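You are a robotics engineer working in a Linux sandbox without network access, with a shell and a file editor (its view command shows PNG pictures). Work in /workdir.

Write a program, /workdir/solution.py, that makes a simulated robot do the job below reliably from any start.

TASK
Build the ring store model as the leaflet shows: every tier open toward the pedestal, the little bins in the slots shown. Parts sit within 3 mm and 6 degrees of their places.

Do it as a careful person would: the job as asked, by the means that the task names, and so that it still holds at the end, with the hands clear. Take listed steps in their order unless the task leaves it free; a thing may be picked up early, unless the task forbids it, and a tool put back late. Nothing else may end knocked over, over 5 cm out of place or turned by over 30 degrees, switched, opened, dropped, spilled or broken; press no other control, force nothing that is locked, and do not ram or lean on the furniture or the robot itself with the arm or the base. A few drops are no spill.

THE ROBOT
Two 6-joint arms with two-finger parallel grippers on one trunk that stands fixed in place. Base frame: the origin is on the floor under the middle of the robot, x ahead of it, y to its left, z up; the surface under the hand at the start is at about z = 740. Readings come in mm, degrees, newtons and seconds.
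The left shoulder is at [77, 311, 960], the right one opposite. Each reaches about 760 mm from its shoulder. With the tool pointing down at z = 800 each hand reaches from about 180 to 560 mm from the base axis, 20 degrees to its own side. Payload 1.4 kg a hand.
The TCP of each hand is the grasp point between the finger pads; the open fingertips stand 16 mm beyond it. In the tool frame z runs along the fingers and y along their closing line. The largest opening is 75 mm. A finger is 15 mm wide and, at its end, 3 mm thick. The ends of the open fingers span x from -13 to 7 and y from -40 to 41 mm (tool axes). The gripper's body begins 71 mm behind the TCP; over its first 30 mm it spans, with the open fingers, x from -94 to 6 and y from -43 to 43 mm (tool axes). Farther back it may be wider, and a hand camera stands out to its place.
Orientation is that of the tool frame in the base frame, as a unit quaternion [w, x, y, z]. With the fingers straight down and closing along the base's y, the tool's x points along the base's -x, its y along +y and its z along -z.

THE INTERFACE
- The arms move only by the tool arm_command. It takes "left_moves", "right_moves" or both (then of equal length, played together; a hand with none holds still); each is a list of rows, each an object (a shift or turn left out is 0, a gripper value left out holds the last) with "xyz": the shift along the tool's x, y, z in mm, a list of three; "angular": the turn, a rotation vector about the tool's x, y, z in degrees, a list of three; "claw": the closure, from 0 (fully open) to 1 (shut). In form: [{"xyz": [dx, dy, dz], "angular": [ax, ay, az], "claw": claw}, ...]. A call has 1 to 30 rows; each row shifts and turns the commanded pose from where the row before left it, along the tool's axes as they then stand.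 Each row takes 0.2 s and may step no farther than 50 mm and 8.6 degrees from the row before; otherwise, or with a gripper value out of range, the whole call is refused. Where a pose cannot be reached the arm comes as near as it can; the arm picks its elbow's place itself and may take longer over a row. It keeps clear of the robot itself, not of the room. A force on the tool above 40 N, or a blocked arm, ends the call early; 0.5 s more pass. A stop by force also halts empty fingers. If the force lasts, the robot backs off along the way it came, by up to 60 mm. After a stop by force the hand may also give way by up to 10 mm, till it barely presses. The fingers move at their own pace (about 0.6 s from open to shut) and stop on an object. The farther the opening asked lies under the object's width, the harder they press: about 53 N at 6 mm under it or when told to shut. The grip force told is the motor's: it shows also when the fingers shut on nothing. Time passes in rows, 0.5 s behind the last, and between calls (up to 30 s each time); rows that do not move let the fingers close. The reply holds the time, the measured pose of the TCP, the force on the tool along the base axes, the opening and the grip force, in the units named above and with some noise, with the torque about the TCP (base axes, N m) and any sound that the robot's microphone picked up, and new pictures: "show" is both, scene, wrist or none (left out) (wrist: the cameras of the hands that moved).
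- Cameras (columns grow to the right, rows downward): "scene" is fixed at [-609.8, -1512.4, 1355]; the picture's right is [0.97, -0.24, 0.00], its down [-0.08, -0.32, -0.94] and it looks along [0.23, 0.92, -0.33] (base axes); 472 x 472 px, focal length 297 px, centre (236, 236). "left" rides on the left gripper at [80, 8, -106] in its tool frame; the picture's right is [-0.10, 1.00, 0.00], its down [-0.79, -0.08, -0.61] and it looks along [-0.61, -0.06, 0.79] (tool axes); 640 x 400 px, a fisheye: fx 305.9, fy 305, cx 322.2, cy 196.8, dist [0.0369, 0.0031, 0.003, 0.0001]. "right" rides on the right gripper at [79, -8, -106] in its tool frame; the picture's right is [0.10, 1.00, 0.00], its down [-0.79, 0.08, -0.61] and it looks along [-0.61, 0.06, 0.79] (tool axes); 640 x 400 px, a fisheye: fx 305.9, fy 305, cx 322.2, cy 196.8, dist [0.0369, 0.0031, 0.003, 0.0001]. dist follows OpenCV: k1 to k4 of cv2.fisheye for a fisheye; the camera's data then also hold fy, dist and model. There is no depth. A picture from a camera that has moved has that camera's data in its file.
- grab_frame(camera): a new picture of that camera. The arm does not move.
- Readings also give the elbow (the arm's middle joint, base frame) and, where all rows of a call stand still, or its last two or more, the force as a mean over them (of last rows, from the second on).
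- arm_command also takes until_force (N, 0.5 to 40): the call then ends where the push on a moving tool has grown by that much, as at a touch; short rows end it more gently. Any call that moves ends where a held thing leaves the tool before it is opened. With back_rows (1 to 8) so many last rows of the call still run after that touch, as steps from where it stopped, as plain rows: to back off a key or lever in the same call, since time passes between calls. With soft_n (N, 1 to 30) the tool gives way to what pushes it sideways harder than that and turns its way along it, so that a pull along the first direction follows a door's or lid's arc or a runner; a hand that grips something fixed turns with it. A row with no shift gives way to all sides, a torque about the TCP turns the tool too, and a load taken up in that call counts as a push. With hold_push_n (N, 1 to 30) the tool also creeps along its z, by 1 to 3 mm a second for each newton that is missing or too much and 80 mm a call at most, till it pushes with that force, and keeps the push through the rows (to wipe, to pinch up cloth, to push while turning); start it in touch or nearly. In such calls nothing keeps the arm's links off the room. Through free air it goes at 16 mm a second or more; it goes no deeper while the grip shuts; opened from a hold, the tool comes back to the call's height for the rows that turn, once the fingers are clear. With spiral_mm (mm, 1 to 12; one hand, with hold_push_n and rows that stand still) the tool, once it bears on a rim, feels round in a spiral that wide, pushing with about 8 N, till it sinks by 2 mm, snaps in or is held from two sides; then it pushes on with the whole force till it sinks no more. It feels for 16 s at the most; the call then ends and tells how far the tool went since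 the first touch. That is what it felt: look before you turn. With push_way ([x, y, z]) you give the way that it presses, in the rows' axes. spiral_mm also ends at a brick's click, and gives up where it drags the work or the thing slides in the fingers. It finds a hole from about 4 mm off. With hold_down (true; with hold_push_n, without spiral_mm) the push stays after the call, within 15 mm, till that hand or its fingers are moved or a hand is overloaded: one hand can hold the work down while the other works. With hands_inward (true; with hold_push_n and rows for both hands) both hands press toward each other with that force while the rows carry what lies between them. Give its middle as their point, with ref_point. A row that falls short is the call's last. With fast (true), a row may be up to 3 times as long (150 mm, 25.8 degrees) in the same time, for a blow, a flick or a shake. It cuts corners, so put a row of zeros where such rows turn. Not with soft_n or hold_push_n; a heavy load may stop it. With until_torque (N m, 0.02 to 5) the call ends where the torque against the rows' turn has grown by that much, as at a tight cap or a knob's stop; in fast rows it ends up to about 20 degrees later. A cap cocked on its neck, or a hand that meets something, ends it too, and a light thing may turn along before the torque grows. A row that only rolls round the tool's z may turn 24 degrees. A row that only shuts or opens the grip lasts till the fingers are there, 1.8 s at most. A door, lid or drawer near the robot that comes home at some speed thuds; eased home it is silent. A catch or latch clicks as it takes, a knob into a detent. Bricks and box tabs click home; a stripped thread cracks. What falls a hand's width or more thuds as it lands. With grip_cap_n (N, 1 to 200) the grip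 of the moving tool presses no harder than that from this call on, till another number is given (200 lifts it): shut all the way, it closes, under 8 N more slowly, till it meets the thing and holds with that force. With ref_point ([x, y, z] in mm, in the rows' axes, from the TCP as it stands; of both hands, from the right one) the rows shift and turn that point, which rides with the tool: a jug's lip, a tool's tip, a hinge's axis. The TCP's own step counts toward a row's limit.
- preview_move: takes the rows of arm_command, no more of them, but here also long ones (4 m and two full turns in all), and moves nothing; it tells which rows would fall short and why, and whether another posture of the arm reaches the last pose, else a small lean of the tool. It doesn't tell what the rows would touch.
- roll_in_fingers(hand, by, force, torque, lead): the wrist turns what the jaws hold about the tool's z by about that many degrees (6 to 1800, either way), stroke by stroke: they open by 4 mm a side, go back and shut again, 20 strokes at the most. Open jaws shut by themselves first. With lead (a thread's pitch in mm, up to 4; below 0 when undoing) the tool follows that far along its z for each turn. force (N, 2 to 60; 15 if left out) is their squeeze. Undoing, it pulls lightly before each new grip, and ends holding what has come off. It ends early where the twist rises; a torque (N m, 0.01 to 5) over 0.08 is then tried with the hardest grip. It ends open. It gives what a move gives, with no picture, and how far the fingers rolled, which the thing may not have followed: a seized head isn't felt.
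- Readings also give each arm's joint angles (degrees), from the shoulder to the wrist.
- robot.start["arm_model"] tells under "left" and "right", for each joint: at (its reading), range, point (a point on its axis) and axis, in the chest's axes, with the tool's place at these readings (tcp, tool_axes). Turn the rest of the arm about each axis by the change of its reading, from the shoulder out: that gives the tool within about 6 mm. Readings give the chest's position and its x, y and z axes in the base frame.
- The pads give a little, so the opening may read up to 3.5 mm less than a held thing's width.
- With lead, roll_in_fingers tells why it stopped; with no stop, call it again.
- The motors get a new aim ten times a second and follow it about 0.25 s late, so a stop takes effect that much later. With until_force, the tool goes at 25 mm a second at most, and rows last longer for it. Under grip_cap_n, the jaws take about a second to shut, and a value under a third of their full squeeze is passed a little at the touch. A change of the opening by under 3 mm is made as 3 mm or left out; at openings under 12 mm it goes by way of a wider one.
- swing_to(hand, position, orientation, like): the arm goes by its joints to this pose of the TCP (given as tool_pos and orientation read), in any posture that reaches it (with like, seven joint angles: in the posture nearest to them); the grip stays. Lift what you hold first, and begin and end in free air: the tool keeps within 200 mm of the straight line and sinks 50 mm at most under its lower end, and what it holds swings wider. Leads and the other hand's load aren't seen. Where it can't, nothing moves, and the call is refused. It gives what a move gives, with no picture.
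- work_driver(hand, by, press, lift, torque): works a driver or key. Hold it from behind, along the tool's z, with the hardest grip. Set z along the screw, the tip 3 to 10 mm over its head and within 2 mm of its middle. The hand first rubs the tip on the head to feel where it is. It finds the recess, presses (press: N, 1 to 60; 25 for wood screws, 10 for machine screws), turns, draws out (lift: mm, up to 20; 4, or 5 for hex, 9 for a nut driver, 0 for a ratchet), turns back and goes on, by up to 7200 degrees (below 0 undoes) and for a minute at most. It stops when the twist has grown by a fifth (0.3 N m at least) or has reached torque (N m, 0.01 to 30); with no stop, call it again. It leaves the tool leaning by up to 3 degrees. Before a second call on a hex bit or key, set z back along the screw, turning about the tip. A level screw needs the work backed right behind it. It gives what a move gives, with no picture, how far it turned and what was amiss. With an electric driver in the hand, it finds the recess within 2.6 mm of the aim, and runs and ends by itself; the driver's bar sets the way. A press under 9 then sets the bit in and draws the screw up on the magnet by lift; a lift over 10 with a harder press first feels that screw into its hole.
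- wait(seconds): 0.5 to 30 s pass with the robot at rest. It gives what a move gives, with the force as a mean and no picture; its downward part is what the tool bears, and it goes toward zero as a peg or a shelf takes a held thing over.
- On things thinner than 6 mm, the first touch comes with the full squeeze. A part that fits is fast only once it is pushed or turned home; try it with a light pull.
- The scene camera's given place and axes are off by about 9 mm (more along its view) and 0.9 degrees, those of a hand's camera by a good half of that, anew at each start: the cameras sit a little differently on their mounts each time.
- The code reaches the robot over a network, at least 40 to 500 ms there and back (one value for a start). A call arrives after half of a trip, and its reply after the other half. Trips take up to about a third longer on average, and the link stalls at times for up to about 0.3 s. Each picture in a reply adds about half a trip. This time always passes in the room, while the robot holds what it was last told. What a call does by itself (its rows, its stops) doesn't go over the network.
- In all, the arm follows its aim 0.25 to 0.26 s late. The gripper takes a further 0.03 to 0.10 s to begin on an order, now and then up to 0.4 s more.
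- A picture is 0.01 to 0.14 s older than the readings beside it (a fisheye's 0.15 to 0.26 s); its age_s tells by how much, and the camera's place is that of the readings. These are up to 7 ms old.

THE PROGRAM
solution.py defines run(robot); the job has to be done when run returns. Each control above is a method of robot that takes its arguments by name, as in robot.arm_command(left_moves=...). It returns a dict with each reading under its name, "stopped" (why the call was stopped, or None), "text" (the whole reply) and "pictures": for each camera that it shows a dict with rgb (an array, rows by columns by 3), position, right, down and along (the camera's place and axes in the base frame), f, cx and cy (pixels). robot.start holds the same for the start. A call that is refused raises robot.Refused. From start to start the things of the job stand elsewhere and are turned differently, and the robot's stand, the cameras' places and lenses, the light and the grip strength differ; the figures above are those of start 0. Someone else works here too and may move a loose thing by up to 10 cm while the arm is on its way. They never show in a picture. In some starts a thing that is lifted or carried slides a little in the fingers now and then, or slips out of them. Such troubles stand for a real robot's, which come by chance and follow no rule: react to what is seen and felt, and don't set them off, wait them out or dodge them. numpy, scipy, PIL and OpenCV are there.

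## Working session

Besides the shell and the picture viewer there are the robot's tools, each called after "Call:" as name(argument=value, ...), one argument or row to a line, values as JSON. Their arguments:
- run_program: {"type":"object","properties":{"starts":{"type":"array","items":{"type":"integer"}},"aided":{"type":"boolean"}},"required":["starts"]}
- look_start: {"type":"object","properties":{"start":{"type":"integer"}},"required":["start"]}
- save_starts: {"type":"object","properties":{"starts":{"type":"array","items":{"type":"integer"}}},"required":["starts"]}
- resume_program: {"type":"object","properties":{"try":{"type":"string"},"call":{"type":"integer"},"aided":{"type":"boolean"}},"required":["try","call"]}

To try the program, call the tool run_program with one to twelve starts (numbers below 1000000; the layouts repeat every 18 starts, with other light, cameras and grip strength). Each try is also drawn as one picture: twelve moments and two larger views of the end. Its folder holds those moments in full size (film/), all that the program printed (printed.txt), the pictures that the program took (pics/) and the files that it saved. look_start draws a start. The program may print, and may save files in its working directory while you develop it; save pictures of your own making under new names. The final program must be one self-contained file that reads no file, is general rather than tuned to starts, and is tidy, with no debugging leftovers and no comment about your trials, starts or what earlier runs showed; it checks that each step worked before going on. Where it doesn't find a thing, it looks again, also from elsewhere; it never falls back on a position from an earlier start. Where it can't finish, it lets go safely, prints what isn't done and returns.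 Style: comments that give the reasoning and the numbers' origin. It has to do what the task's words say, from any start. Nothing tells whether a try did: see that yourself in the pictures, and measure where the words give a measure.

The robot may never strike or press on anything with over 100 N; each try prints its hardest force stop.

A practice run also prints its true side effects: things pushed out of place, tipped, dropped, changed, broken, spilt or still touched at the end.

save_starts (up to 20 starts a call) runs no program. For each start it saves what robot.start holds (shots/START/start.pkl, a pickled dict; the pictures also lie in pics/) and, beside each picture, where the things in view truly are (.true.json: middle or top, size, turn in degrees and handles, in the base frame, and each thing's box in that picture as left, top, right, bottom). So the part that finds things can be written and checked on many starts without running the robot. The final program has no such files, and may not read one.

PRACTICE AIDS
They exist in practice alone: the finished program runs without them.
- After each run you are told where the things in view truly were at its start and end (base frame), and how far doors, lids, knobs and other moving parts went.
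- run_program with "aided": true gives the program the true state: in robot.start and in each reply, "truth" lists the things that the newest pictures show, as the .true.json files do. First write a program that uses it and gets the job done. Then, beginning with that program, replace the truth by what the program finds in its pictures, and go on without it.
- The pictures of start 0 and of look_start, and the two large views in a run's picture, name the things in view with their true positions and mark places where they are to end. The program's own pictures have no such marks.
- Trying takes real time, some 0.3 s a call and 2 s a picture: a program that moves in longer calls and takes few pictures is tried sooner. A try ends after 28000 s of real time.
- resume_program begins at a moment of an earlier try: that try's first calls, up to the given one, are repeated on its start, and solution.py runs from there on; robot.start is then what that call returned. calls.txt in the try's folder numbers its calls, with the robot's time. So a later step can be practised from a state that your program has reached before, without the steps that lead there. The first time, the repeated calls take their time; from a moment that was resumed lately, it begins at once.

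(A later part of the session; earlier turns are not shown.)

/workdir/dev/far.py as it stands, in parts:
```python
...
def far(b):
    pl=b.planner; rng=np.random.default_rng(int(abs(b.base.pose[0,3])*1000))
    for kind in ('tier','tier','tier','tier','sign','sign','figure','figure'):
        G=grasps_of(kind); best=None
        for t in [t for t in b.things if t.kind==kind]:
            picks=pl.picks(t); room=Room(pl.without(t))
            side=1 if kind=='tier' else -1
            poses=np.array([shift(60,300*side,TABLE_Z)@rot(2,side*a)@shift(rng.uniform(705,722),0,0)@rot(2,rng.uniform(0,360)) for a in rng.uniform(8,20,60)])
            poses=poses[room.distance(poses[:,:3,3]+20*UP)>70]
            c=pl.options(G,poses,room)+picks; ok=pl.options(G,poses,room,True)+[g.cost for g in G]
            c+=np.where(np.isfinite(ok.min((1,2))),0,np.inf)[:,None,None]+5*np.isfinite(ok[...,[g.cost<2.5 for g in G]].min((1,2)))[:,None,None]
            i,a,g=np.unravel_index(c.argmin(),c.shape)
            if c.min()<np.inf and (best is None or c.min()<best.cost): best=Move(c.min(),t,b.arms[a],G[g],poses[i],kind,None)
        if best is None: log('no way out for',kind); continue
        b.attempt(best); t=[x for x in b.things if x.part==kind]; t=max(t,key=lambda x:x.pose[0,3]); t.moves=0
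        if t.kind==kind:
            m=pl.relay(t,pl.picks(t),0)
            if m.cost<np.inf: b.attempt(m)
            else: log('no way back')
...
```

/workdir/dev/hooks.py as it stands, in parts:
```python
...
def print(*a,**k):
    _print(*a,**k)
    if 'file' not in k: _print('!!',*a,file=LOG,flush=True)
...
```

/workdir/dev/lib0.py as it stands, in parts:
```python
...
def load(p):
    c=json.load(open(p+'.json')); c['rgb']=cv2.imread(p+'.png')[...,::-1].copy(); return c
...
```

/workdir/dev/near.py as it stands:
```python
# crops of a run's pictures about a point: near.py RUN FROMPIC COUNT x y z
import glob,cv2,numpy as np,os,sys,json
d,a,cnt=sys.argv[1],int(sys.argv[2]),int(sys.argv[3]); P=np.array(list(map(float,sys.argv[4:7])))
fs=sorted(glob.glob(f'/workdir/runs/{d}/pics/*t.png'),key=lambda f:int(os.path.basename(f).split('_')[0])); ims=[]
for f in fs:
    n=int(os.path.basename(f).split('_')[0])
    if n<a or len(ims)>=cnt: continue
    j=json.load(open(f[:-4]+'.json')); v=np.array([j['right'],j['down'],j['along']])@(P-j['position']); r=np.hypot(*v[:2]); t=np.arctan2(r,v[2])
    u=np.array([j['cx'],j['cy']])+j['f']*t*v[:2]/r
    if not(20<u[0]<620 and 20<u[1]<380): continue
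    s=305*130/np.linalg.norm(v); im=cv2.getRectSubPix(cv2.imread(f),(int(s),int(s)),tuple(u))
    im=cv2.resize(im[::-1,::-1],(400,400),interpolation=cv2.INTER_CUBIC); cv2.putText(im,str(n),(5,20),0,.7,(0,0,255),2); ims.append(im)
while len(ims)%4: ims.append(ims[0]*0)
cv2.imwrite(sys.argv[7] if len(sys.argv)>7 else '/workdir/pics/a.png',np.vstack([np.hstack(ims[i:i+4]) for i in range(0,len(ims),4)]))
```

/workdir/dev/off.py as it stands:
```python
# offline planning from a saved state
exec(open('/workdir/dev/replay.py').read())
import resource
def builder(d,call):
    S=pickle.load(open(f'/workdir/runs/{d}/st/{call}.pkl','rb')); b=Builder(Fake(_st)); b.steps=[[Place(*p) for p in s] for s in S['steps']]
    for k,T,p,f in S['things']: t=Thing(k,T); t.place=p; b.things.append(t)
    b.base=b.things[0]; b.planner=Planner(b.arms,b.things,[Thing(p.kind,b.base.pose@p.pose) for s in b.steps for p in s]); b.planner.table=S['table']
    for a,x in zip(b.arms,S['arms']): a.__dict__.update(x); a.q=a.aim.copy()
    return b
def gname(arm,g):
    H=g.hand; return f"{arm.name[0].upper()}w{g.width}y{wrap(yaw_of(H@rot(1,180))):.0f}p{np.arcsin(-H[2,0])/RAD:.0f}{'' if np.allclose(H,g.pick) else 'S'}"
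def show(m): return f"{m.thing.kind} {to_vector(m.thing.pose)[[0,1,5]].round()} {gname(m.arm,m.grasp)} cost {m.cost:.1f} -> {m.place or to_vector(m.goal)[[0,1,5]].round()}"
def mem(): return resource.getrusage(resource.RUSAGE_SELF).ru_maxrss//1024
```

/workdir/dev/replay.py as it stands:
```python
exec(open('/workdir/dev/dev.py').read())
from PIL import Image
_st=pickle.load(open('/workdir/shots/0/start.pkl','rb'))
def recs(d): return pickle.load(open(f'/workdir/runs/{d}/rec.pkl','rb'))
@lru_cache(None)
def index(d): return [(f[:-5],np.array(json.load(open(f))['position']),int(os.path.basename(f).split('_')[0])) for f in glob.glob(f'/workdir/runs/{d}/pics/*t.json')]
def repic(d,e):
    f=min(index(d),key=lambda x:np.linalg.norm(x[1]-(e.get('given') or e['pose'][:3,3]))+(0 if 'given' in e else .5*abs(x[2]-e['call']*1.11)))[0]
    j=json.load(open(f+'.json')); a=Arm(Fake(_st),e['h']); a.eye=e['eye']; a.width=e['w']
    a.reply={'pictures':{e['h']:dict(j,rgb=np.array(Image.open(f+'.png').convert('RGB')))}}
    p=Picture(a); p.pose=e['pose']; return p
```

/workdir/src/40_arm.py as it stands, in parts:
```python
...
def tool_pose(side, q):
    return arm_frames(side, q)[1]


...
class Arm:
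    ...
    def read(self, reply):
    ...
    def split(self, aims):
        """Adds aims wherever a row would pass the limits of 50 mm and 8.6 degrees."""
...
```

Call:
run_program(
  starts=[79,77],
)

```text
start 79: the program ran to its end; ended at 123 s after 30 calls; force stops 0; side effects: none; picture: runs/058_start79/film.png
truly, at the start (base frame, mm): model base middle [395.0, -10.0, 751.0], turned -90.0 degrees; rack tier middle [224.0, 210.0, 762.0], turned -11.0 degrees; rack tier middle [326.0, 386.0, 762.0], turned -170.0 degrees; rack tier middle [225.0, 357.0, 762.0], turned -85.0 degrees; model bin middle [572.0, -305.0, 755.0], turned 162.0 degrees; model bin middle [294.0, -347.0, 755.0], turned 143.0 degrees; rack tier middle [324.0, 205.0, 762.0], turned -18.0 degrees; rack tier middle [229.0, 52.0, 762.0], turned -12.0 degrees; rack tier middle [314.0, 531.0, 762.0], turned -139.0 degrees; model bin middle [231.0, -49.0, 755.0], turned -64.0 degrees; model bin middle [377.0, -531.0, 755.0], turned -140.0 degrees; rack tier middle [438.0, 278.0, 762.0], turned 0.0 degrees; rack tier middle [511.0, 469.0, 762.0], turned -70.0 degrees; rack tier middle [419.0, 407.0, 762.0], turned 142.0 degrees; model bin middle [298.0, -425.0, 755.0], turned 88.0 degrees; model bin middle [221.0, -218.0, 755.0], turned -77.0 degrees
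truly, at the end (base frame, mm): model base middle [395.0, -10.0, 751.0], turned -90.0 degrees; rack tier middle [224.0, 210.0, 762.0], turned -11.0 degrees; rack tier middle [326.0, 386.0, 762.0], turned -170.0 degrees; rack tier middle [225.0, 357.0, 762.0], turned -85.0 degrees; model bin middle [572.0, -305.0, 755.0], turned 162.0 degrees; model bin middle [294.0, -347.0, 755.0], turned 143.0 degrees; rack tier middle [324.0, 205.0, 762.0], turned -18.0 degrees; rack tier middle [229.0, 52.0, 762.0], turned -12.0 degrees; rack tier middle [314.0, 531.0, 762.0], turned -139.0 degrees; model bin middle [231.0, -49.0, 755.0], turned -64.0 degrees; model bin middle [377.0, -531.0, 755.0], turned -140.0 degrees; rack tier middle [438.0, 278.0, 762.0], turned 0.0 degrees; rack tier middle [511.0, 469.0, 762.0], turned -70.0 degrees; rack tier middle [419.0, 407.0, 762.0], turned 142.0 degrees; model bin middle [298.0, -425.0, 755.0], turned 88.0 degrees; model bin middle [221.0, -218.0, 755.0], turned -77.0 degrees
EXC ValueError('attempt to get argmin of an empty sequence')
calls 30 MB 280 real 65 missing ['tier 1 of the left tower', 'tier 1 of the middle tower', 'tier 1 of the right tower']

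start 77: the program ran to its end; ended at 162 s after 36 calls; force stops 0; side effects: none; picture: runs/058_start77/film.png
truly, at the start (base frame, mm): model base middle [404.0, -174.0, 751.0], turned -89.0 degrees; rack tier middle [226.0, -79.0, 762.0], turned -83.0 degrees; rack tier middle [237.0, 39.0, 762.0], turned 128.0 degrees; rack tier middle [230.0, 217.0, 762.0], turned -102.0 degrees; model bin middle [234.0, -166.0, 755.0], turned -79.0 degrees; model bin middle [267.0, -397.0, 755.0], turned -17.0 degrees; rack tier middle [417.0, 42.0, 762.0], turned 84.0 degrees; rack tier middle [329.0, 70.0, 762.0], turned -84.0 degrees; rack tier middle [342.0, 175.0, 762.0], turned 115.0 degrees; model bin middle [277.0, -514.0, 755.0], turned -102.0 degrees; model bin middle [564.0, -554.0, 755.0], turned -134.0 degrees; rack tier middle [351.0, 276.0, 762.0], turned -128.0 degrees; rack tier middle [433.0, 169.0, 762.0], turned -75.0 degrees; rack tier middle [578.0, 296.0, 762.0], turned 21.0 degrees; model bin middle [393.0, -463.0, 755.0], turned 32.0 degrees; model bin middle [439.0, -357.0, 755.0], turned -75.0 degrees
truly, at the end (base frame, mm): model base middle [404.0, -174.0, 751.0], turned -89.0 degrees; model bin middle [267.0, -397.0, 755.0], turned -17.0 degrees; rack tier middle [417.0, 42.0, 762.0], turned 84.0 degrees; rack tier middle [329.0, 70.0, 762.0], turned -84.0 degrees; model bin middle [277.0, -514.0, 755.0], turned -102.0 degrees; model bin middle [564.0, -554.0, 755.0], turned -134.0 degrees; rack tier middle [351.0, 276.0, 762.0], turned -128.0 degrees; rack tier middle [433.0, 169.0, 762.0], turned -75.0 degrees; rack tier middle [578.0, 296.0, 762.0], turned 21.0 degrees; model bin middle [393.0, -463.0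, 755.0], turned 32.0 degrees; model bin middle [439.0, -357.0, 755.0], turned -75.0 degrees; model bin middle [267.0, -599.0, 755.0], turned 70.0 degrees; curved tie beam middle [610.0, 147.0, 749.0], turned 156.0 degrees; model pedestal middle [388.0, -546.0, 768.0], turned -178.0 degrees; model arm middle [552.0, -441.0, 781.0], turned -39.0 degrees; model sign middle [290.0, -458.0, 764.0], turned -172.0 degrees
EXC ValueError('attempt to get argmin of an empty sequence')
calls 36 MB 294 real 92 missing ['tier 1 of the left tower', 'tier 1 of the middle tower', 'tier 1 of the right tower']
```

```bash
cd /workdir; sed -i 's/poses=poses\[room.distance(poses\[:,:3,3\]+20\*UP)>70\]/i,j=room.cells(poses[:,:3,3]).T; poses=poses[room.across[i,j,1]>60]\n            if not len(poses): continue/' dev/far.py; cp dev/far.py solution.py; python - <<'E'
exec(open('/workdir/dev/off.py').read())
src=open('dev/far.py').read().split('\n',1)[1]; log=print; exec(src)
b=builder('057_start79',int(sorted(os.listdir('runs/057_start79/st'),key=lambda x:int(x[:-4]))[0][:-4]))
def att(m): print(show(m)); m.thing.pose=m.goal
b.attempt=att; far(b)
E
```

```text
tier [ 330.  527. -139.] Lw9y90p54S cost 6.4 -> [748. 462. -58.]
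tier [748. 462. -58.] Lw9y90p57S cost 10.0 -> [ 440.  500. -105.]
tier [530. 468. -71.] Lw9y90p54S cost 6.5 -> [ 749.  451. -100.]
tier [ 749.  451. -100.] Lw9y90p50S cost 8.0 -> [ 320.  290. -165.]
tier [ 440.  500. -105.] Lw9y90p54S cost 6.3 -> [751. 446. -73.]
tier [751. 446. -73.] Lw9y90p57S cost 10.1 -> [500. 470.   0.]
tier [500. 470.   0.] Lw9y-90p54S cost 6.4 -> [754. 434. 101.]
tier [754. 434. 101.] Lw9y-90p57S cost 14.6 -> [500. 470. 135.]
no way out for sign
no way out for sign
figure [ 552. -100.  -45.] Rw18y90p66S cost 5.6 -> [ 757. -441.  -97.]
figure [ 757. -441.  -97.] Rw18y90p66S cost 7.1 -> [ 530. -370. -150.]
figure [ 530. -370. -150.] Rw18y90p66S cost 5.6 -> [ 761. -421. -106.]
figure [ 761. -421. -106.] Rw18y90p66S cost 7.0 -> [ 530. -370. -150.]
```

Call:
run_program(
  starts=[79,76,75],
)

```text
start 79: the program ran to its end; ended at 660 s after 205 calls; force stops 0; side effects: none; picture: runs/059_start79/film.png
truly, at the start (base frame, mm): model base middle [395.0, -10.0, 751.0], turned -90.0 degrees; rack tier middle [224.0, 210.0, 762.0], turned -11.0 degrees; rack tier middle [326.0, 386.0, 762.0], turned -170.0 degrees; rack tier middle [225.0, 357.0, 762.0], turned -85.0 degrees; model bin middle [572.0, -305.0, 755.0], turned 162.0 degrees; model bin middle [294.0, -347.0, 755.0], turned 143.0 degrees; rack tier middle [324.0, 205.0, 762.0], turned -18.0 degrees; rack tier middle [229.0, 52.0, 762.0], turned -12.0 degrees; rack tier middle [314.0, 531.0, 762.0], turned -139.0 degrees; model bin middle [231.0, -49.0, 755.0], turned -64.0 degrees; model bin middle [377.0, -531.0, 755.0], turned -140.0 degrees; rack tier middle [438.0, 278.0, 762.0], turned 0.0 degrees; rack tier middle [511.0, 469.0, 762.0], turned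 -70.0 degrees; rack tier middle [419.0, 407.0, 762.0], turned 142.0 degrees; model bin middle [298.0, -425.0, 755.0], turned 88.0 degrees; model bin middle [221.0, -218.0, 755.0], turned -77.0 degrees
truly, at the end (base frame, mm): model base middle [395.0, -10.0, 751.0], turned -90.0 degrees; rack tier middle [224.0, 210.0, 762.0], turned -11.0 degrees; rack tier middle [326.0, 386.0, 762.0], turned -170.0 degrees; rack tier middle [225.0, 357.0, 762.0], turned -85.0 degrees; model bin middle [572.0, -305.0, 755.0], turned 162.0 degrees; model bin middle [294.0, -347.0, 755.0], turned 143.0 degrees; rack tier middle [324.0, 205.0, 762.0], turned -18.0 degrees; rack tier middle [229.0, 52.0, 762.0], turned -12.0 degrees; rack tier middle [741.0, 423.0, 762.0], turned -73.0 degrees; model bin middle [231.0, -49.0, 755.0], turned -64.0 degrees; model bin middle [377.0, -531.0, 755.0], turned -140.0 degrees; rack tier middle [438.0, 278.0, 762.0], turned 0.0 degrees; rack tier middle [713.0, 532.0, 762.0], turned -85.0 degrees; rack tier middle [419.0, 407.0, 762.0], turned 142.0 degrees; model bin middle [298.0, -425.0, 755.0], turned 88.0 degrees; model bin middle [221.0, -218.0, 755.0], turned -77.0 degrees
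Setback: a sign is not where it was.
calls 205 MB 431 real 296 missing ['tier 1 of the left tower', 'tier 1 of the middle tower', 'tier 1 of the right tower']

start 76: the program ran to its end; ended at 1578 s after 285 calls; force stops 0; side effects: rm tier22 on the floor; picture: runs/059_start76/film.png
truly, at the start (base frame, mm): model base middle [441.0, -156.0, 751.0], turned -94.0 degrees; rack tier middle [231.0, -78.0, 762.0], turned 35.0 degrees; rack tier middle [242.0, 159.0, 762.0], turned -133.0 degrees; rack tier middle [228.0, 55.0, 762.0], turned 129.0 degrees; model bin middle [190.0, -680.0, 755.0], turned 5.0 degrees; model bin middle [285.0, -473.0, 755.0], turned 140.0 degrees; rack tier middle [362.0, 54.0, 762.0], turned -80.0 degrees; rack tier middle [247.0, 267.0, 762.0], turned 53.0 degrees; rack tier middle [344.0, 264.0, 762.0], turned 103.0 degrees; model bin middle [253.0, -565.0, 755.0], turned 130.0 degrees; model bin middle [371.0, -539.0, 755.0], turned -22.0 degrees; rack tier middle [348.0, 170.0, 762.0], turned -147.0 degrees; rack tier middle [429.0, 137.0, 762.0], turned -87.0 degrees; rack tier middle [656.0, 127.0, 762.0], turned -47.0 degrees; model bin middle [386.0, -368.0, 755.0], turned -46.0 degrees; model bin middle [463.0, -397.0, 755.0], turned 93.0 degrees
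truly, at the end (base frame, mm): model base middle [441.0, -156.0, 751.0], turned -94.0 degrees; rack tier middle [231.0, -78.0, 762.0], turned 35.0 degrees; rack tier middle [242.0, 159.0, 762.0], turned -133.0 degrees; rack tier middle [228.0, 55.0, 762.0], turned 129.0 degrees; model bin middle [190.0, -680.0, 755.0], turned 5.0 degrees; model bin middle [285.0, -473.0, 755.0], turned 140.0 degrees; rack tier middle [362.0, 54.0, 762.0], turned -80.0 degrees; rack tier middle [344.0, 264.0, 762.0], turned 103.0 degrees; model bin middle [253.0, -565.0, 755.0], turned 130.0 degrees; model bin middle [371.0, -539.0, 755.0], turned -22.0 degrees; rack tier middle [323.0, 141.0, 762.0], turned -147.0 degrees; rack tier middle [726.0, 456.0, 762.0], turned -75.0 degrees; model bin middle [386.0, -368.0, 755.0], turned -46.0 degrees; model bin middle [463.0, -397.0, 755.0], turned 93.0 degrees; model bin middle [465.0, -511.0, 755.0], turned 10.0 degrees; curved tie beam middle [512.0, 131.0, 749.0], turned -87.0 degrees
Setback: a tier is not where it was.
Setback: a tier is not where it was.
EXC Failed('a tier is nowhere to be found on the table')
calls 285 MB 403 real 786 missing ['tier 1 of the left tower', 'tier 1 of the middle tower', 'tier 1 of the right tower']

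start 75: the program ran to its end; ended at 673 s after 216 calls; force stops 0; side effects: rm sign is still touched; picture: runs/059_start75/film.png
truly, at the start (base frame, mm): model base middle [445.0, -10.0, 751.0], turned -90.0 degrees; rack tier middle [274.0, 192.0, 762.0], turned -3.0 degrees; rack tier middle [277.0, 62.0, 762.0], turned -81.0 degrees; rack tier middle [289.0, 434.0, 762.0], turned 105.0 degrees; model bin middle [275.0, -49.0, 755.0], turned 60.0 degrees; model bin middle [598.0, -246.0, 755.0], turned -18.0 degrees; rack tier middle [305.0, 305.0, 762.0], turned 178.0 degrees; rack tier middle [365.0, 198.0, 762.0], turned 144.0 degrees; rack tier middle [372.0, 407.0, 762.0], turned -5.0 degrees; model bin middle [295.0, -347.0, 755.0], turned 83.0 degrees; model bin middle [441.0, -361.0, 755.0], turned 70.0 degrees; rack tier middle [685.0, 313.0, 762.0], turned 143.0 degrees; rack tier middle [467.0, 280.0, 762.0], turned 65.0 degrees; rack tier middle [471.0, 431.0, 762.0], turned 53.0 degrees; model bin middle [365.0, -230.0, 755.0], turned 61.0 degrees; model bin middle [595.0, -163.0, 755.0], turned -166.0 degrees
truly, at the end (base frame, mm): model base middle [445.0, -10.0, 751.0], turned -90.0 degrees; rack tier middle [465.0, -233.0, 762.0], turned 59.0 degrees; model bin middle [598.0, -246.0, 755.0], turned -18.0 degrees; model bin middle [295.0, -347.0, 755.0], turned 83.0 degrees; model bin middle [441.0, -361.0, 755.0], turned 70.0 degrees; model bin middle [365.0, -230.0, 755.0], turned 61.0 degrees; model bin middle [595.0, -163.0, 755.0], turned -166.0 degrees; model bin middle [527.0, -383.0, 755.0], turned -92.0 degrees; curved tie beam middle [575.0, 266.0, 749.0], turned -91.0 degrees; model pedestal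 middle [394.0, -512.0, 768.0], turned -31.0 degrees; model sign middle [737.0, -506.0, 785.0], turned 179.0 degrees
Setback: the fingers did not get hold of the tier.
Setback: a tier stands the other way round.
EXC Refused('row 1 steps farther than a row can; nothing moved')
calls 216 MB 421 real 297 missing ['tier 1 of the left tower', 'tier 1 of the middle tower', 'tier 1 of the right tower']
```

```bash
cd /workdir; for s in 79 75; do grep -v cand runs/059_start$s/log.txt | cut -c1-150 | grep -v "^survey" | tail -75; echo; done | cut -c1-135 | grep -v "sight 0.[4-9]" ; grep -v cand runs/059_start76/log.txt | cut -c1-135 | grep -E "^==|!!|seek"
```

```text
no way back
== call 45 real 108 tier [529. 466. -71.] Lw9y90p54S cost 11.2 -> [726. 541. -98.] 
  grip 0 8.0 31.6
  grip 49 48.6 0.0
no way back
no way out for tier
== call 57 real 126 tier [728. 542. -98.] Lw9y90p54S cost 6.8 -> [730. 527. -87.] 
  grip 0 8.0 36.1
  grip 49 49.0 0.0
no way back
== call 71 real 140 sign [ 439. -327.   64.] Rw5y-180p50S cost 10.4 -> [ 755. -436.  175.] 
  grip 0 4.5 18.7
  grip 49 49.3 0.0
== call 85 real 156 sign [ 757. -437.  174.] Rw5y-180p57S cost 14.1 -> [ 530. -370.  120.] 
  sight 0.10 moved [0. 0. 0. 0.]
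  grip 0 4.5 18.5
  grip 49 49.3 0.1
== call 104 real 177 sign [ 537. -377.  119.] Rw5y-180p54S cost 7.3 -> [ 748. -457.  150.] 
  grip 0 4.5 19.2
  grip 49 48.6 0.1
  sight 0.28 moved [-0.  0.  0.  0.]
!! Setback: a sign is not where it was.
 seek sign 124 -> ('sign', array([ 762., -463.,  742.,  149.]), 0.67)
== call 124 real 209 sign [ 762. -463.  149.] Rw5y-180p57S cost 9.9 -> [ 530. -370.  135.] 
  grip 0 4.5 18.0
  grip 49 49.3 0.2
== call 140 real 226 figure [ 551. -100.  -45.] Rw18y90p58S cost 3.3 -> [ 744. -476. -101.] 
  grip 0 17.5 13.5
  grip 62 61.6 0.0
== call 154 real 243 figure [ 741. -474. -102.] Rw18y90p58S cost 5.1 -> [ 470. -370. -165.] 
  grip 0 17.5 14.2
  grip 62 62.3 0.1
== call 175 real 265 figure [ 475. -372. -165.] Rw18y90p58S cost 4.1 -> [ 752. -465. -100.] 
  grip 0 17.5 14.4
  grip 62 62.3 0.0
== call 190 real 281 figure [ 759. -466.  -99.] Rw18y90p66S cost 6.8 -> [ 500. -310.  -45.] 
  grip 0 17.8 14.1
  grip 62 61.6 0.0
!! calls 205 MB 431 real 296 missing ['tier 1 of the left tower', 'tier 1 of the middle tower', 'tier 1 of the right tower']

== call 103 real 171 tier [747. 466. 114.] Lw9y-90p54S cost 8.0 -> [380. 380.  45.] 
  grip 0 8.1 35.5
  grip 49 48.6 0.0
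== call 121 real 192 tier [273. 204.  -1.] Lw9y-90p50S cost 5.9 -> [731. 519. 124.] 
  grip 0 8.3 29.8
  grip 49 48.6 0.1
== call 134 real 210 tier [738. 520. 124.] Lw9y-90p50S cost 13.9 -> [ 470. -220.   60.] 
  grip 0 7.9 21.1
  grip 49 48.4 0.1
== call 162 real 240 sign [ 512. -285.   20.] Rw5y0p57S cost 7.3 -> [ 729. -541.   -1.] 
  sight 0.19 moved [ 0.  0.  0. -0.]
  grip 0 4.5 17.6
  grip 49 49.3 0.0
== call 178 real 258 sign [ 735. -546.   -2.] Rw5y0p57S cost 8.8 -> [ 470. -460.   45.] 
  grip 0 4.5 17.9
  grip 49 49.3 0.0
== call 191 real 270 sign [ 474. -460.   45.] Rw5y-180p54S cost 6.1 -> [ 743. -485. -178.] 
  grip 0 4.5 16.7
Traceback (most recent call last):
  File "<string>", line 88, in dev_run
  File "solution.py", line 17, in far
    b.attempt(best); t=[x for x in b.things if x.part==kind]; t=max(t,key=lambda x:x.pose[0,3]); t.moves=0
    ~~~~~~~~~^^^^^^
  File "/workdir/src/60_task.py", line 451, in attempt
    return self.carry(move)
           ~~~~~~~~~~^^^^^^
  File "<string>", line 20, in g
  File "/workdir/src/60_task.py", line 423, in carry
    return self.set_down(arm, move.goal)
           ~~~~~~~~~~~~~^^^^^^^^^^^^^^^^
  File "/workdir/src/60_task.py", line 392, in set_down
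    picture = self.release(arm)
  File "/workdir/src/60_task.py", line 378, in release
    arm.command([arm.aim - SHOULDER * (arm.aim - arm.q - arm.sag)])
    ~~~~~~~~~~~^^^^^^^^^^^^^^^^^^^^^^^^^^^^^^^^^^^^^^^^^^^^^^^^^^^^
  File "<string>", line 96, in command
  File "/workdir/src/40_arm.py", line 170, in command
    self.read(self.robot.arm_command(**{self.name + "_moves": rows[i:i + 30]}, **options))
              ~~~~~~~~~~~~~~~~~~~~~~^^^^^^^^^^^^^^^^^^^^^^^^^^^^^^^^^^^^^^^^^^^^^^^^^^^^^
  File "<string>", line 10, in g
Refused: row 1 steps farther than a row can; nothing moved

!! EXC Refused('row 1 steps farther than a row can; nothing moved')
!! calls 216 MB 421 real 297 missing ['tier 1 of the left tower', 'tier 1 of the middle tower', 'tier 1 of the right tower']

== call 29 real 89 tier [ 361.  154. -148.] Lw9y90p54S cost 6.8 -> [751. 485. -58.] 
!! Setback: a tier is not where it was.
 seek tier 46 -> ('tier', array([ 333.,  127.,  738., -149.]), 0.44)
== call 46 real 129 tier [670. 109. -50.] Lw44y0p45 cost 3.1 -> [620. 110.  30.] 
== call 61 real 148 tier [445. 123. -89.] Lw9y90p50S cost 6.4 -> [752. 437. -92.] 
== call 74 real 163 tier [754. 437. -91.] Lw9y90p54S cost 8.6 -> [ 440.  200. -150.] 
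== call 87 real 179 tier [ 438.  199. -150.] Lw9y90p54S cost 7.1 -> [754. 432. -78.] 
== call 105 real 203 tier [620. 109.  30.] Lw9y-90p54S cost 6.8 -> [733. 531.  87.] 
!! Setback: a tier is not where it was.
 seek tier 285 -> None
!! EXC Failed('a tier is nowhere to be found on the table')
!! calls 285 MB 403 real 786 missing ['tier 1 of the left tower', 'tier 1 of the middle tower', 'tier 1 of the right tower']
```

```bash
cd /workdir; grep -v cand runs/059_start79/log.txt | cut -c1-135 | head -12;  grep -v cand runs/059_start75/log.txt | cut -c1-135 | grep -v "sight 0.[4-9]" | head -28; grep -v cand runs/059_start76/log.txt | cut -c1-135 | tail -26 | head -12; python - <<'E'
exec(open('/workdir/dev/dev.py').read())
T=pickle.load(open('runs/059_start75/trace.pkl','rb'))
for e in T[-5:]: print(e['call'],e['by'],len(e['aims']),'aim',e['aims'][-1].round(1),'q',e['q'].round(1),'sag',e['lag'].round(1),e['f'])
E
ls runs/059_start76/m
```

```text
  sight 0.86 moved [-0.   0.4  2.5 -0.1]
  sight 0.89 moved [-0.3 -0.3  1.8  0.2]
  sight 0.55 moved [ 1.6 -2.5 -0.6 -0.7]
  sight 0.47 moved [-1.6  1.5  0.1  0. ]
  sight 0.53 moved [ 0.6 -1.   0.7  0.2]
survey 90 [('base', 0.61), ('leaflet', 0.65), ('bin', 0.84), ('bin', 0.82), ('bin', 0.79), ('bin', 0.78), ('bin', 0.77), ('bin', 0.74),
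== call 31 real 91 tier [ 331.  527. -139.] Lw9y90p54S cost 6.4 -> [756. 417. -77.] 
  sight 0.58 moved [-0.4 -3.9 -3.6 -0. ]
  sight 0.60 moved [-0.   0.5 -0.4 -0.1]
  grip 0 8.4 22.7
  grip 49 48.3 0.0
  sight 0.52 moved [-0.2 -0.2 -1.4  2.3]
  sight 0.38 moved [-1.  -0.1  0.1 -0.2]
survey 90 [('base', 0.61), ('leaflet', 0.67), ('bin', 0.82), ('bin', 0.81), ('bin', 0.81), ('bin', 0.81), ('bin', 0.8), ('bin', 0.79), 
== call 31 real 91 tier [681. 323. 144.] Lw9y-90p50S cost 5.7 -> [749. 454.  88.] 
  grip 0 8.5 22.0
  grip 49 48.4 0.1
== call 44 real 106 tier [751. 454.  88.] Lw9y-90p57S cost 10.0 -> [470. 200.   0.] 
  grip 0 13.7 15.8
  grip 49 48.6 0.1
!! Setback: the fingers did not get hold of the tier.
== call 51 real 113 tier [750. 456.  88.] Lw9y-90p54S cost 8.4 -> [747. 479. 114.] 
  grip 0 8.3 37.1
  grip 49 49.1 0.0
== call 71 real 132 tier [755. 482. 115.] Lw9y-90p57S cost 10.3 -> [470. 200.   0.] 
  grip 0 7.7 40.9
  grip 49 49.5 0.0
!! Setback: a tier stands the other way round.
== call 90 real 152 tier [367. 422.  -4.] Lw9y-90p50S cost 5.9 -> [747. 466. 114.] 
  grip 0 8.6 19.9
  grip 49 48.6 0.1
== call 103 real 171 tier [747. 466. 114.] Lw9y-90p54S cost 8.0 -> [380. 380.  45.] 
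  grip 0 8.1 35.5
  grip 49 48.6 0.0
== call 121 real 192 tier [273. 204.  -1.] Lw9y-90p50S cost 5.9 -> [731. 519. 124.] 
  grip 0 8.3 29.8
  grip 49 48.6 0.1
== call 134 real 210 tier [738. 520. 124.] Lw9y-90p50S cost 13.9 -> [ 470. -220.   60.] 
  grip 0 7.9 21.1
  grip 49 48.4 0.1
  grip 49 48.7 0.0
  sight 0.47 moved [-0.1  1.6 -2.3  0.7]
no way back
== call 105 real 203 tier [620. 109.  30.] Lw9y-90p54S cost 6.8 -> [733. 531.  87.] 
  sight 0.49 moved [ 0.7 -0.9 -0.2  0.7]
  sight 0.52 moved [-0.3 -0.1 -1.  -0.6]
  grip 0 8.4 27.9
    call 116 ['heard: thud, thud']
  grip 49 48.4 0.1
  sight 0.04 moved [0. 0. 0. 0.]
!! Setback: a tier is not where it was.
 seek tier 285 -> None
212 run_in 12 aim [-21.2  75.   68.9 -31.   67.9  -8. ] q [-21.6  69.8  68.3 -30.6  67.7  -7.8] sag [ 0.2  3.3  1.1 -1.  -0.3 -0.9] [-14.6   4.1  17.4]
213 run_in 12 aim [-21.2  75.2  69.  -30.6  67.9  -7.9] q [-21.6  70.   67.7 -30.   67.8  -7.7] sag [ 0.2  3.5  1.2 -0.6 -0.3 -0.9] [-14.    4.5  16.7]
214 run_in 12 aim [-21.2  75.3  69.3 -30.4  67.8  -7.9] q [-21.6  69.9  68.3 -30.8  67.6  -7.8] sag [ 0.2  3.6  1.4 -0.4 -0.4 -0.9] [-15.3   3.7  17.6]
215 go_on 6 aim [-21.2  80.   67.1 -32.9  67.8  -7.9] q [-22.2  70.9  66.1 -29.3  67.8  -5.5] sag [ 0.2  3.8  1.5 -0.  -0.4 -0.8] [-22.1   6.8  29.9]
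216 release 1 aim [-21.2  74.7  67.1 -32.9  67.8  -7.9] q [-22.2  70.9  66.1 -29.3  67.8  -5.5] sag [ 0.2  3.8  1.5 -0.  -0.4 -0.8] [-22.1   6.8  29.9]
000.jpg
029.jpg
046.jpg
061.jpg
074.jpg
087.jpg
105.jpg
```

```bash
cd /workdir; python - <<'E'
exec(open('/workdir/dev/dev.py').read())
T=pickle.load(open('runs/059_start75/trace.pkl','rb'))
for e in T:
    if e['call']>=196 or 168<=e['call']<=175: print(e['call'],e['by'],len(e['aims']),'lag',(e['aims'][-1]-e['q']).round(1),'tcp',tool_pose(SIDES[e['h']],e['q'])[:3,3].round(),e['f'].round())
E
python dev/near.py 059_start75 205 4 740 -490 770 2>&1 | tail -2; ls runs/059_start75/pics | tail -4; ls runs/059_start75/film
```

```text
168 follow 7 lag [ 0.2 -1.   0.6 -1.3  0.8  1. ] tcp [ 484. -297.  844.] [ 5. -3. -1.]
169 run_in 17 lag [ 0.2  1.1  0.5 -0.6  0.5  0.2] tcp [ 485. -300.  817.] [-2.  1.  2.]
170 go_on 7 lag [ 0.2  1.   0.9 -1.3  0.5  0.2] tcp [ 485. -300.  785.] [-0.  0.  3.]
171 grip 1 lag [ 0.2  1.   0.8 -1.2  0.5  0.2] tcp [ 485. -300.  785.] [ 0. -1.  4.]
172 follow 4 lag [ 0.2 -1.5 -1.   0.6  0.5  0.3] tcp [ 484. -299.  808.] [-1.  2. -3.]
173 follow 25 lag [-0.1  1.4 -0.5 -1.5  0.7  0.5] tcp [ 691. -554.  830.] [-11.   5.   1.]
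174 run_in 20 lag [ 0.3  1.3 -0.7 -1.2  0.5  0.8] tcp [ 694. -552.  792.] [-10.   4.   2.]
175 go_on 4 lag [ 0.3  2.1 -0.9 -0.6  0.5  0.7] tcp [ 697. -553.  785.] [-8.  4.  3.]
196 follow 7 lag [-0.2 -1.2 -0.8  0.6  0.9  0.5] tcp [ 475. -450.  842.] [-2. -0. -4.]
197 run_in 15 lag [ 0.3  1.   1.  -0.4  0.9  0.8] tcp [ 475. -448.  815.] [-0. -1.  2.]
198 run_in 12 lag [ 0.4  1.4  0.4 -0.   1.1  0.9] tcp [ 473. -449.  816.] [ 0. -0.  2.]
199 go_on 7 lag [ 0.4  1.4  0.6 -0.2  1.1  0.9] tcp [ 473. -449.  784.] [ 0. -1.  3.]
200 grip 1 lag [ 0.3  1.  -0.1  0.5  0.8  0.6] tcp [ 471. -449.  779.] [0. 0. 1.]
201 follow 4 lag [ 0.3 -1.5 -0.8  0.5  0.8  0.3] tcp [ 468. -449.  801.] [ 1.  0. -3.]
202 follow 38 lag [-0.2  1.3 -0.4 -1.  -0.6 -0.5] tcp [ 710. -501.  831.] [-2.  2.  2.]
204 run_in 36 lag [ 0.4  2.7 -0.7 -2.5  0.2  0.4] tcp [ 710. -499.  792.] [-12.   4.   9.]
206 run_in 12 lag [ 0.5  3.7 -0.2 -3.3  0.2 -0.1] tcp [ 712. -499.  795.] [-13.   4.  12.]
207 run_in 12 lag [ 0.6  4.3 -0.4 -2.5  0.3 -0.4] tcp [ 713. -499.  796.] [-13.   4.  14.]
208 run_in 12 lag [ 0.6  4.3  0.5 -2.3  0.2 -0.6] tcp [ 715. -500.  797.] [-14.   4.  15.]
209 run_in 12 lag [ 0.6  4.5  0.6 -1.8  0.2 -0.6] tcp [ 715. -499.  798.] [-15.   5.  15.]
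210 run_in 12 lag [ 0.5  4.8  0.5 -1.2  0.4 -0.3] tcp [ 715. -498.  798.] [-15.   5.  16.]
211 run_in 12 lag [ 0.5  5.   0.7 -1.   0.3 -0.2] tcp [ 716. -498.  798.] [-15.   5.  16.]
212 run_in 12 lag [ 0.4  5.2  0.6 -0.4  0.2 -0.2] tcp [ 716. -498.  798.] [-15.   4.  17.]
213 run_in 12 lag [ 0.4  5.2  1.3 -0.6  0.1 -0.2] tcp [ 716. -498.  797.] [-14.   4.  17.]
214 run_in 12 lag [ 0.4  5.5  1.   0.4  0.2 -0.1] tcp [ 716. -498.  798.] [-15.   4.  18.]
215 go_on 6 lag [ 0.9  9.   1.  -3.6  0.  -2.4] tcp [ 717. -504.  796.] [-22.   7.  30.]
216 release 1 lag [ 0.9  3.8  1.  -3.6  0.  -2.4] tcp [ 717. -504.  796.] [-22.   7.  30.]
241_right.json
241_right.png
245_right.json
245_right.png
00_0s.png
01_23s.png
02_45s.png
03_102s.png
04_138s.png
05_177s.png
06_221s.png
07_278s.png
08_350s.png
09_436s.png
10_545s.png
11_673s.png
```

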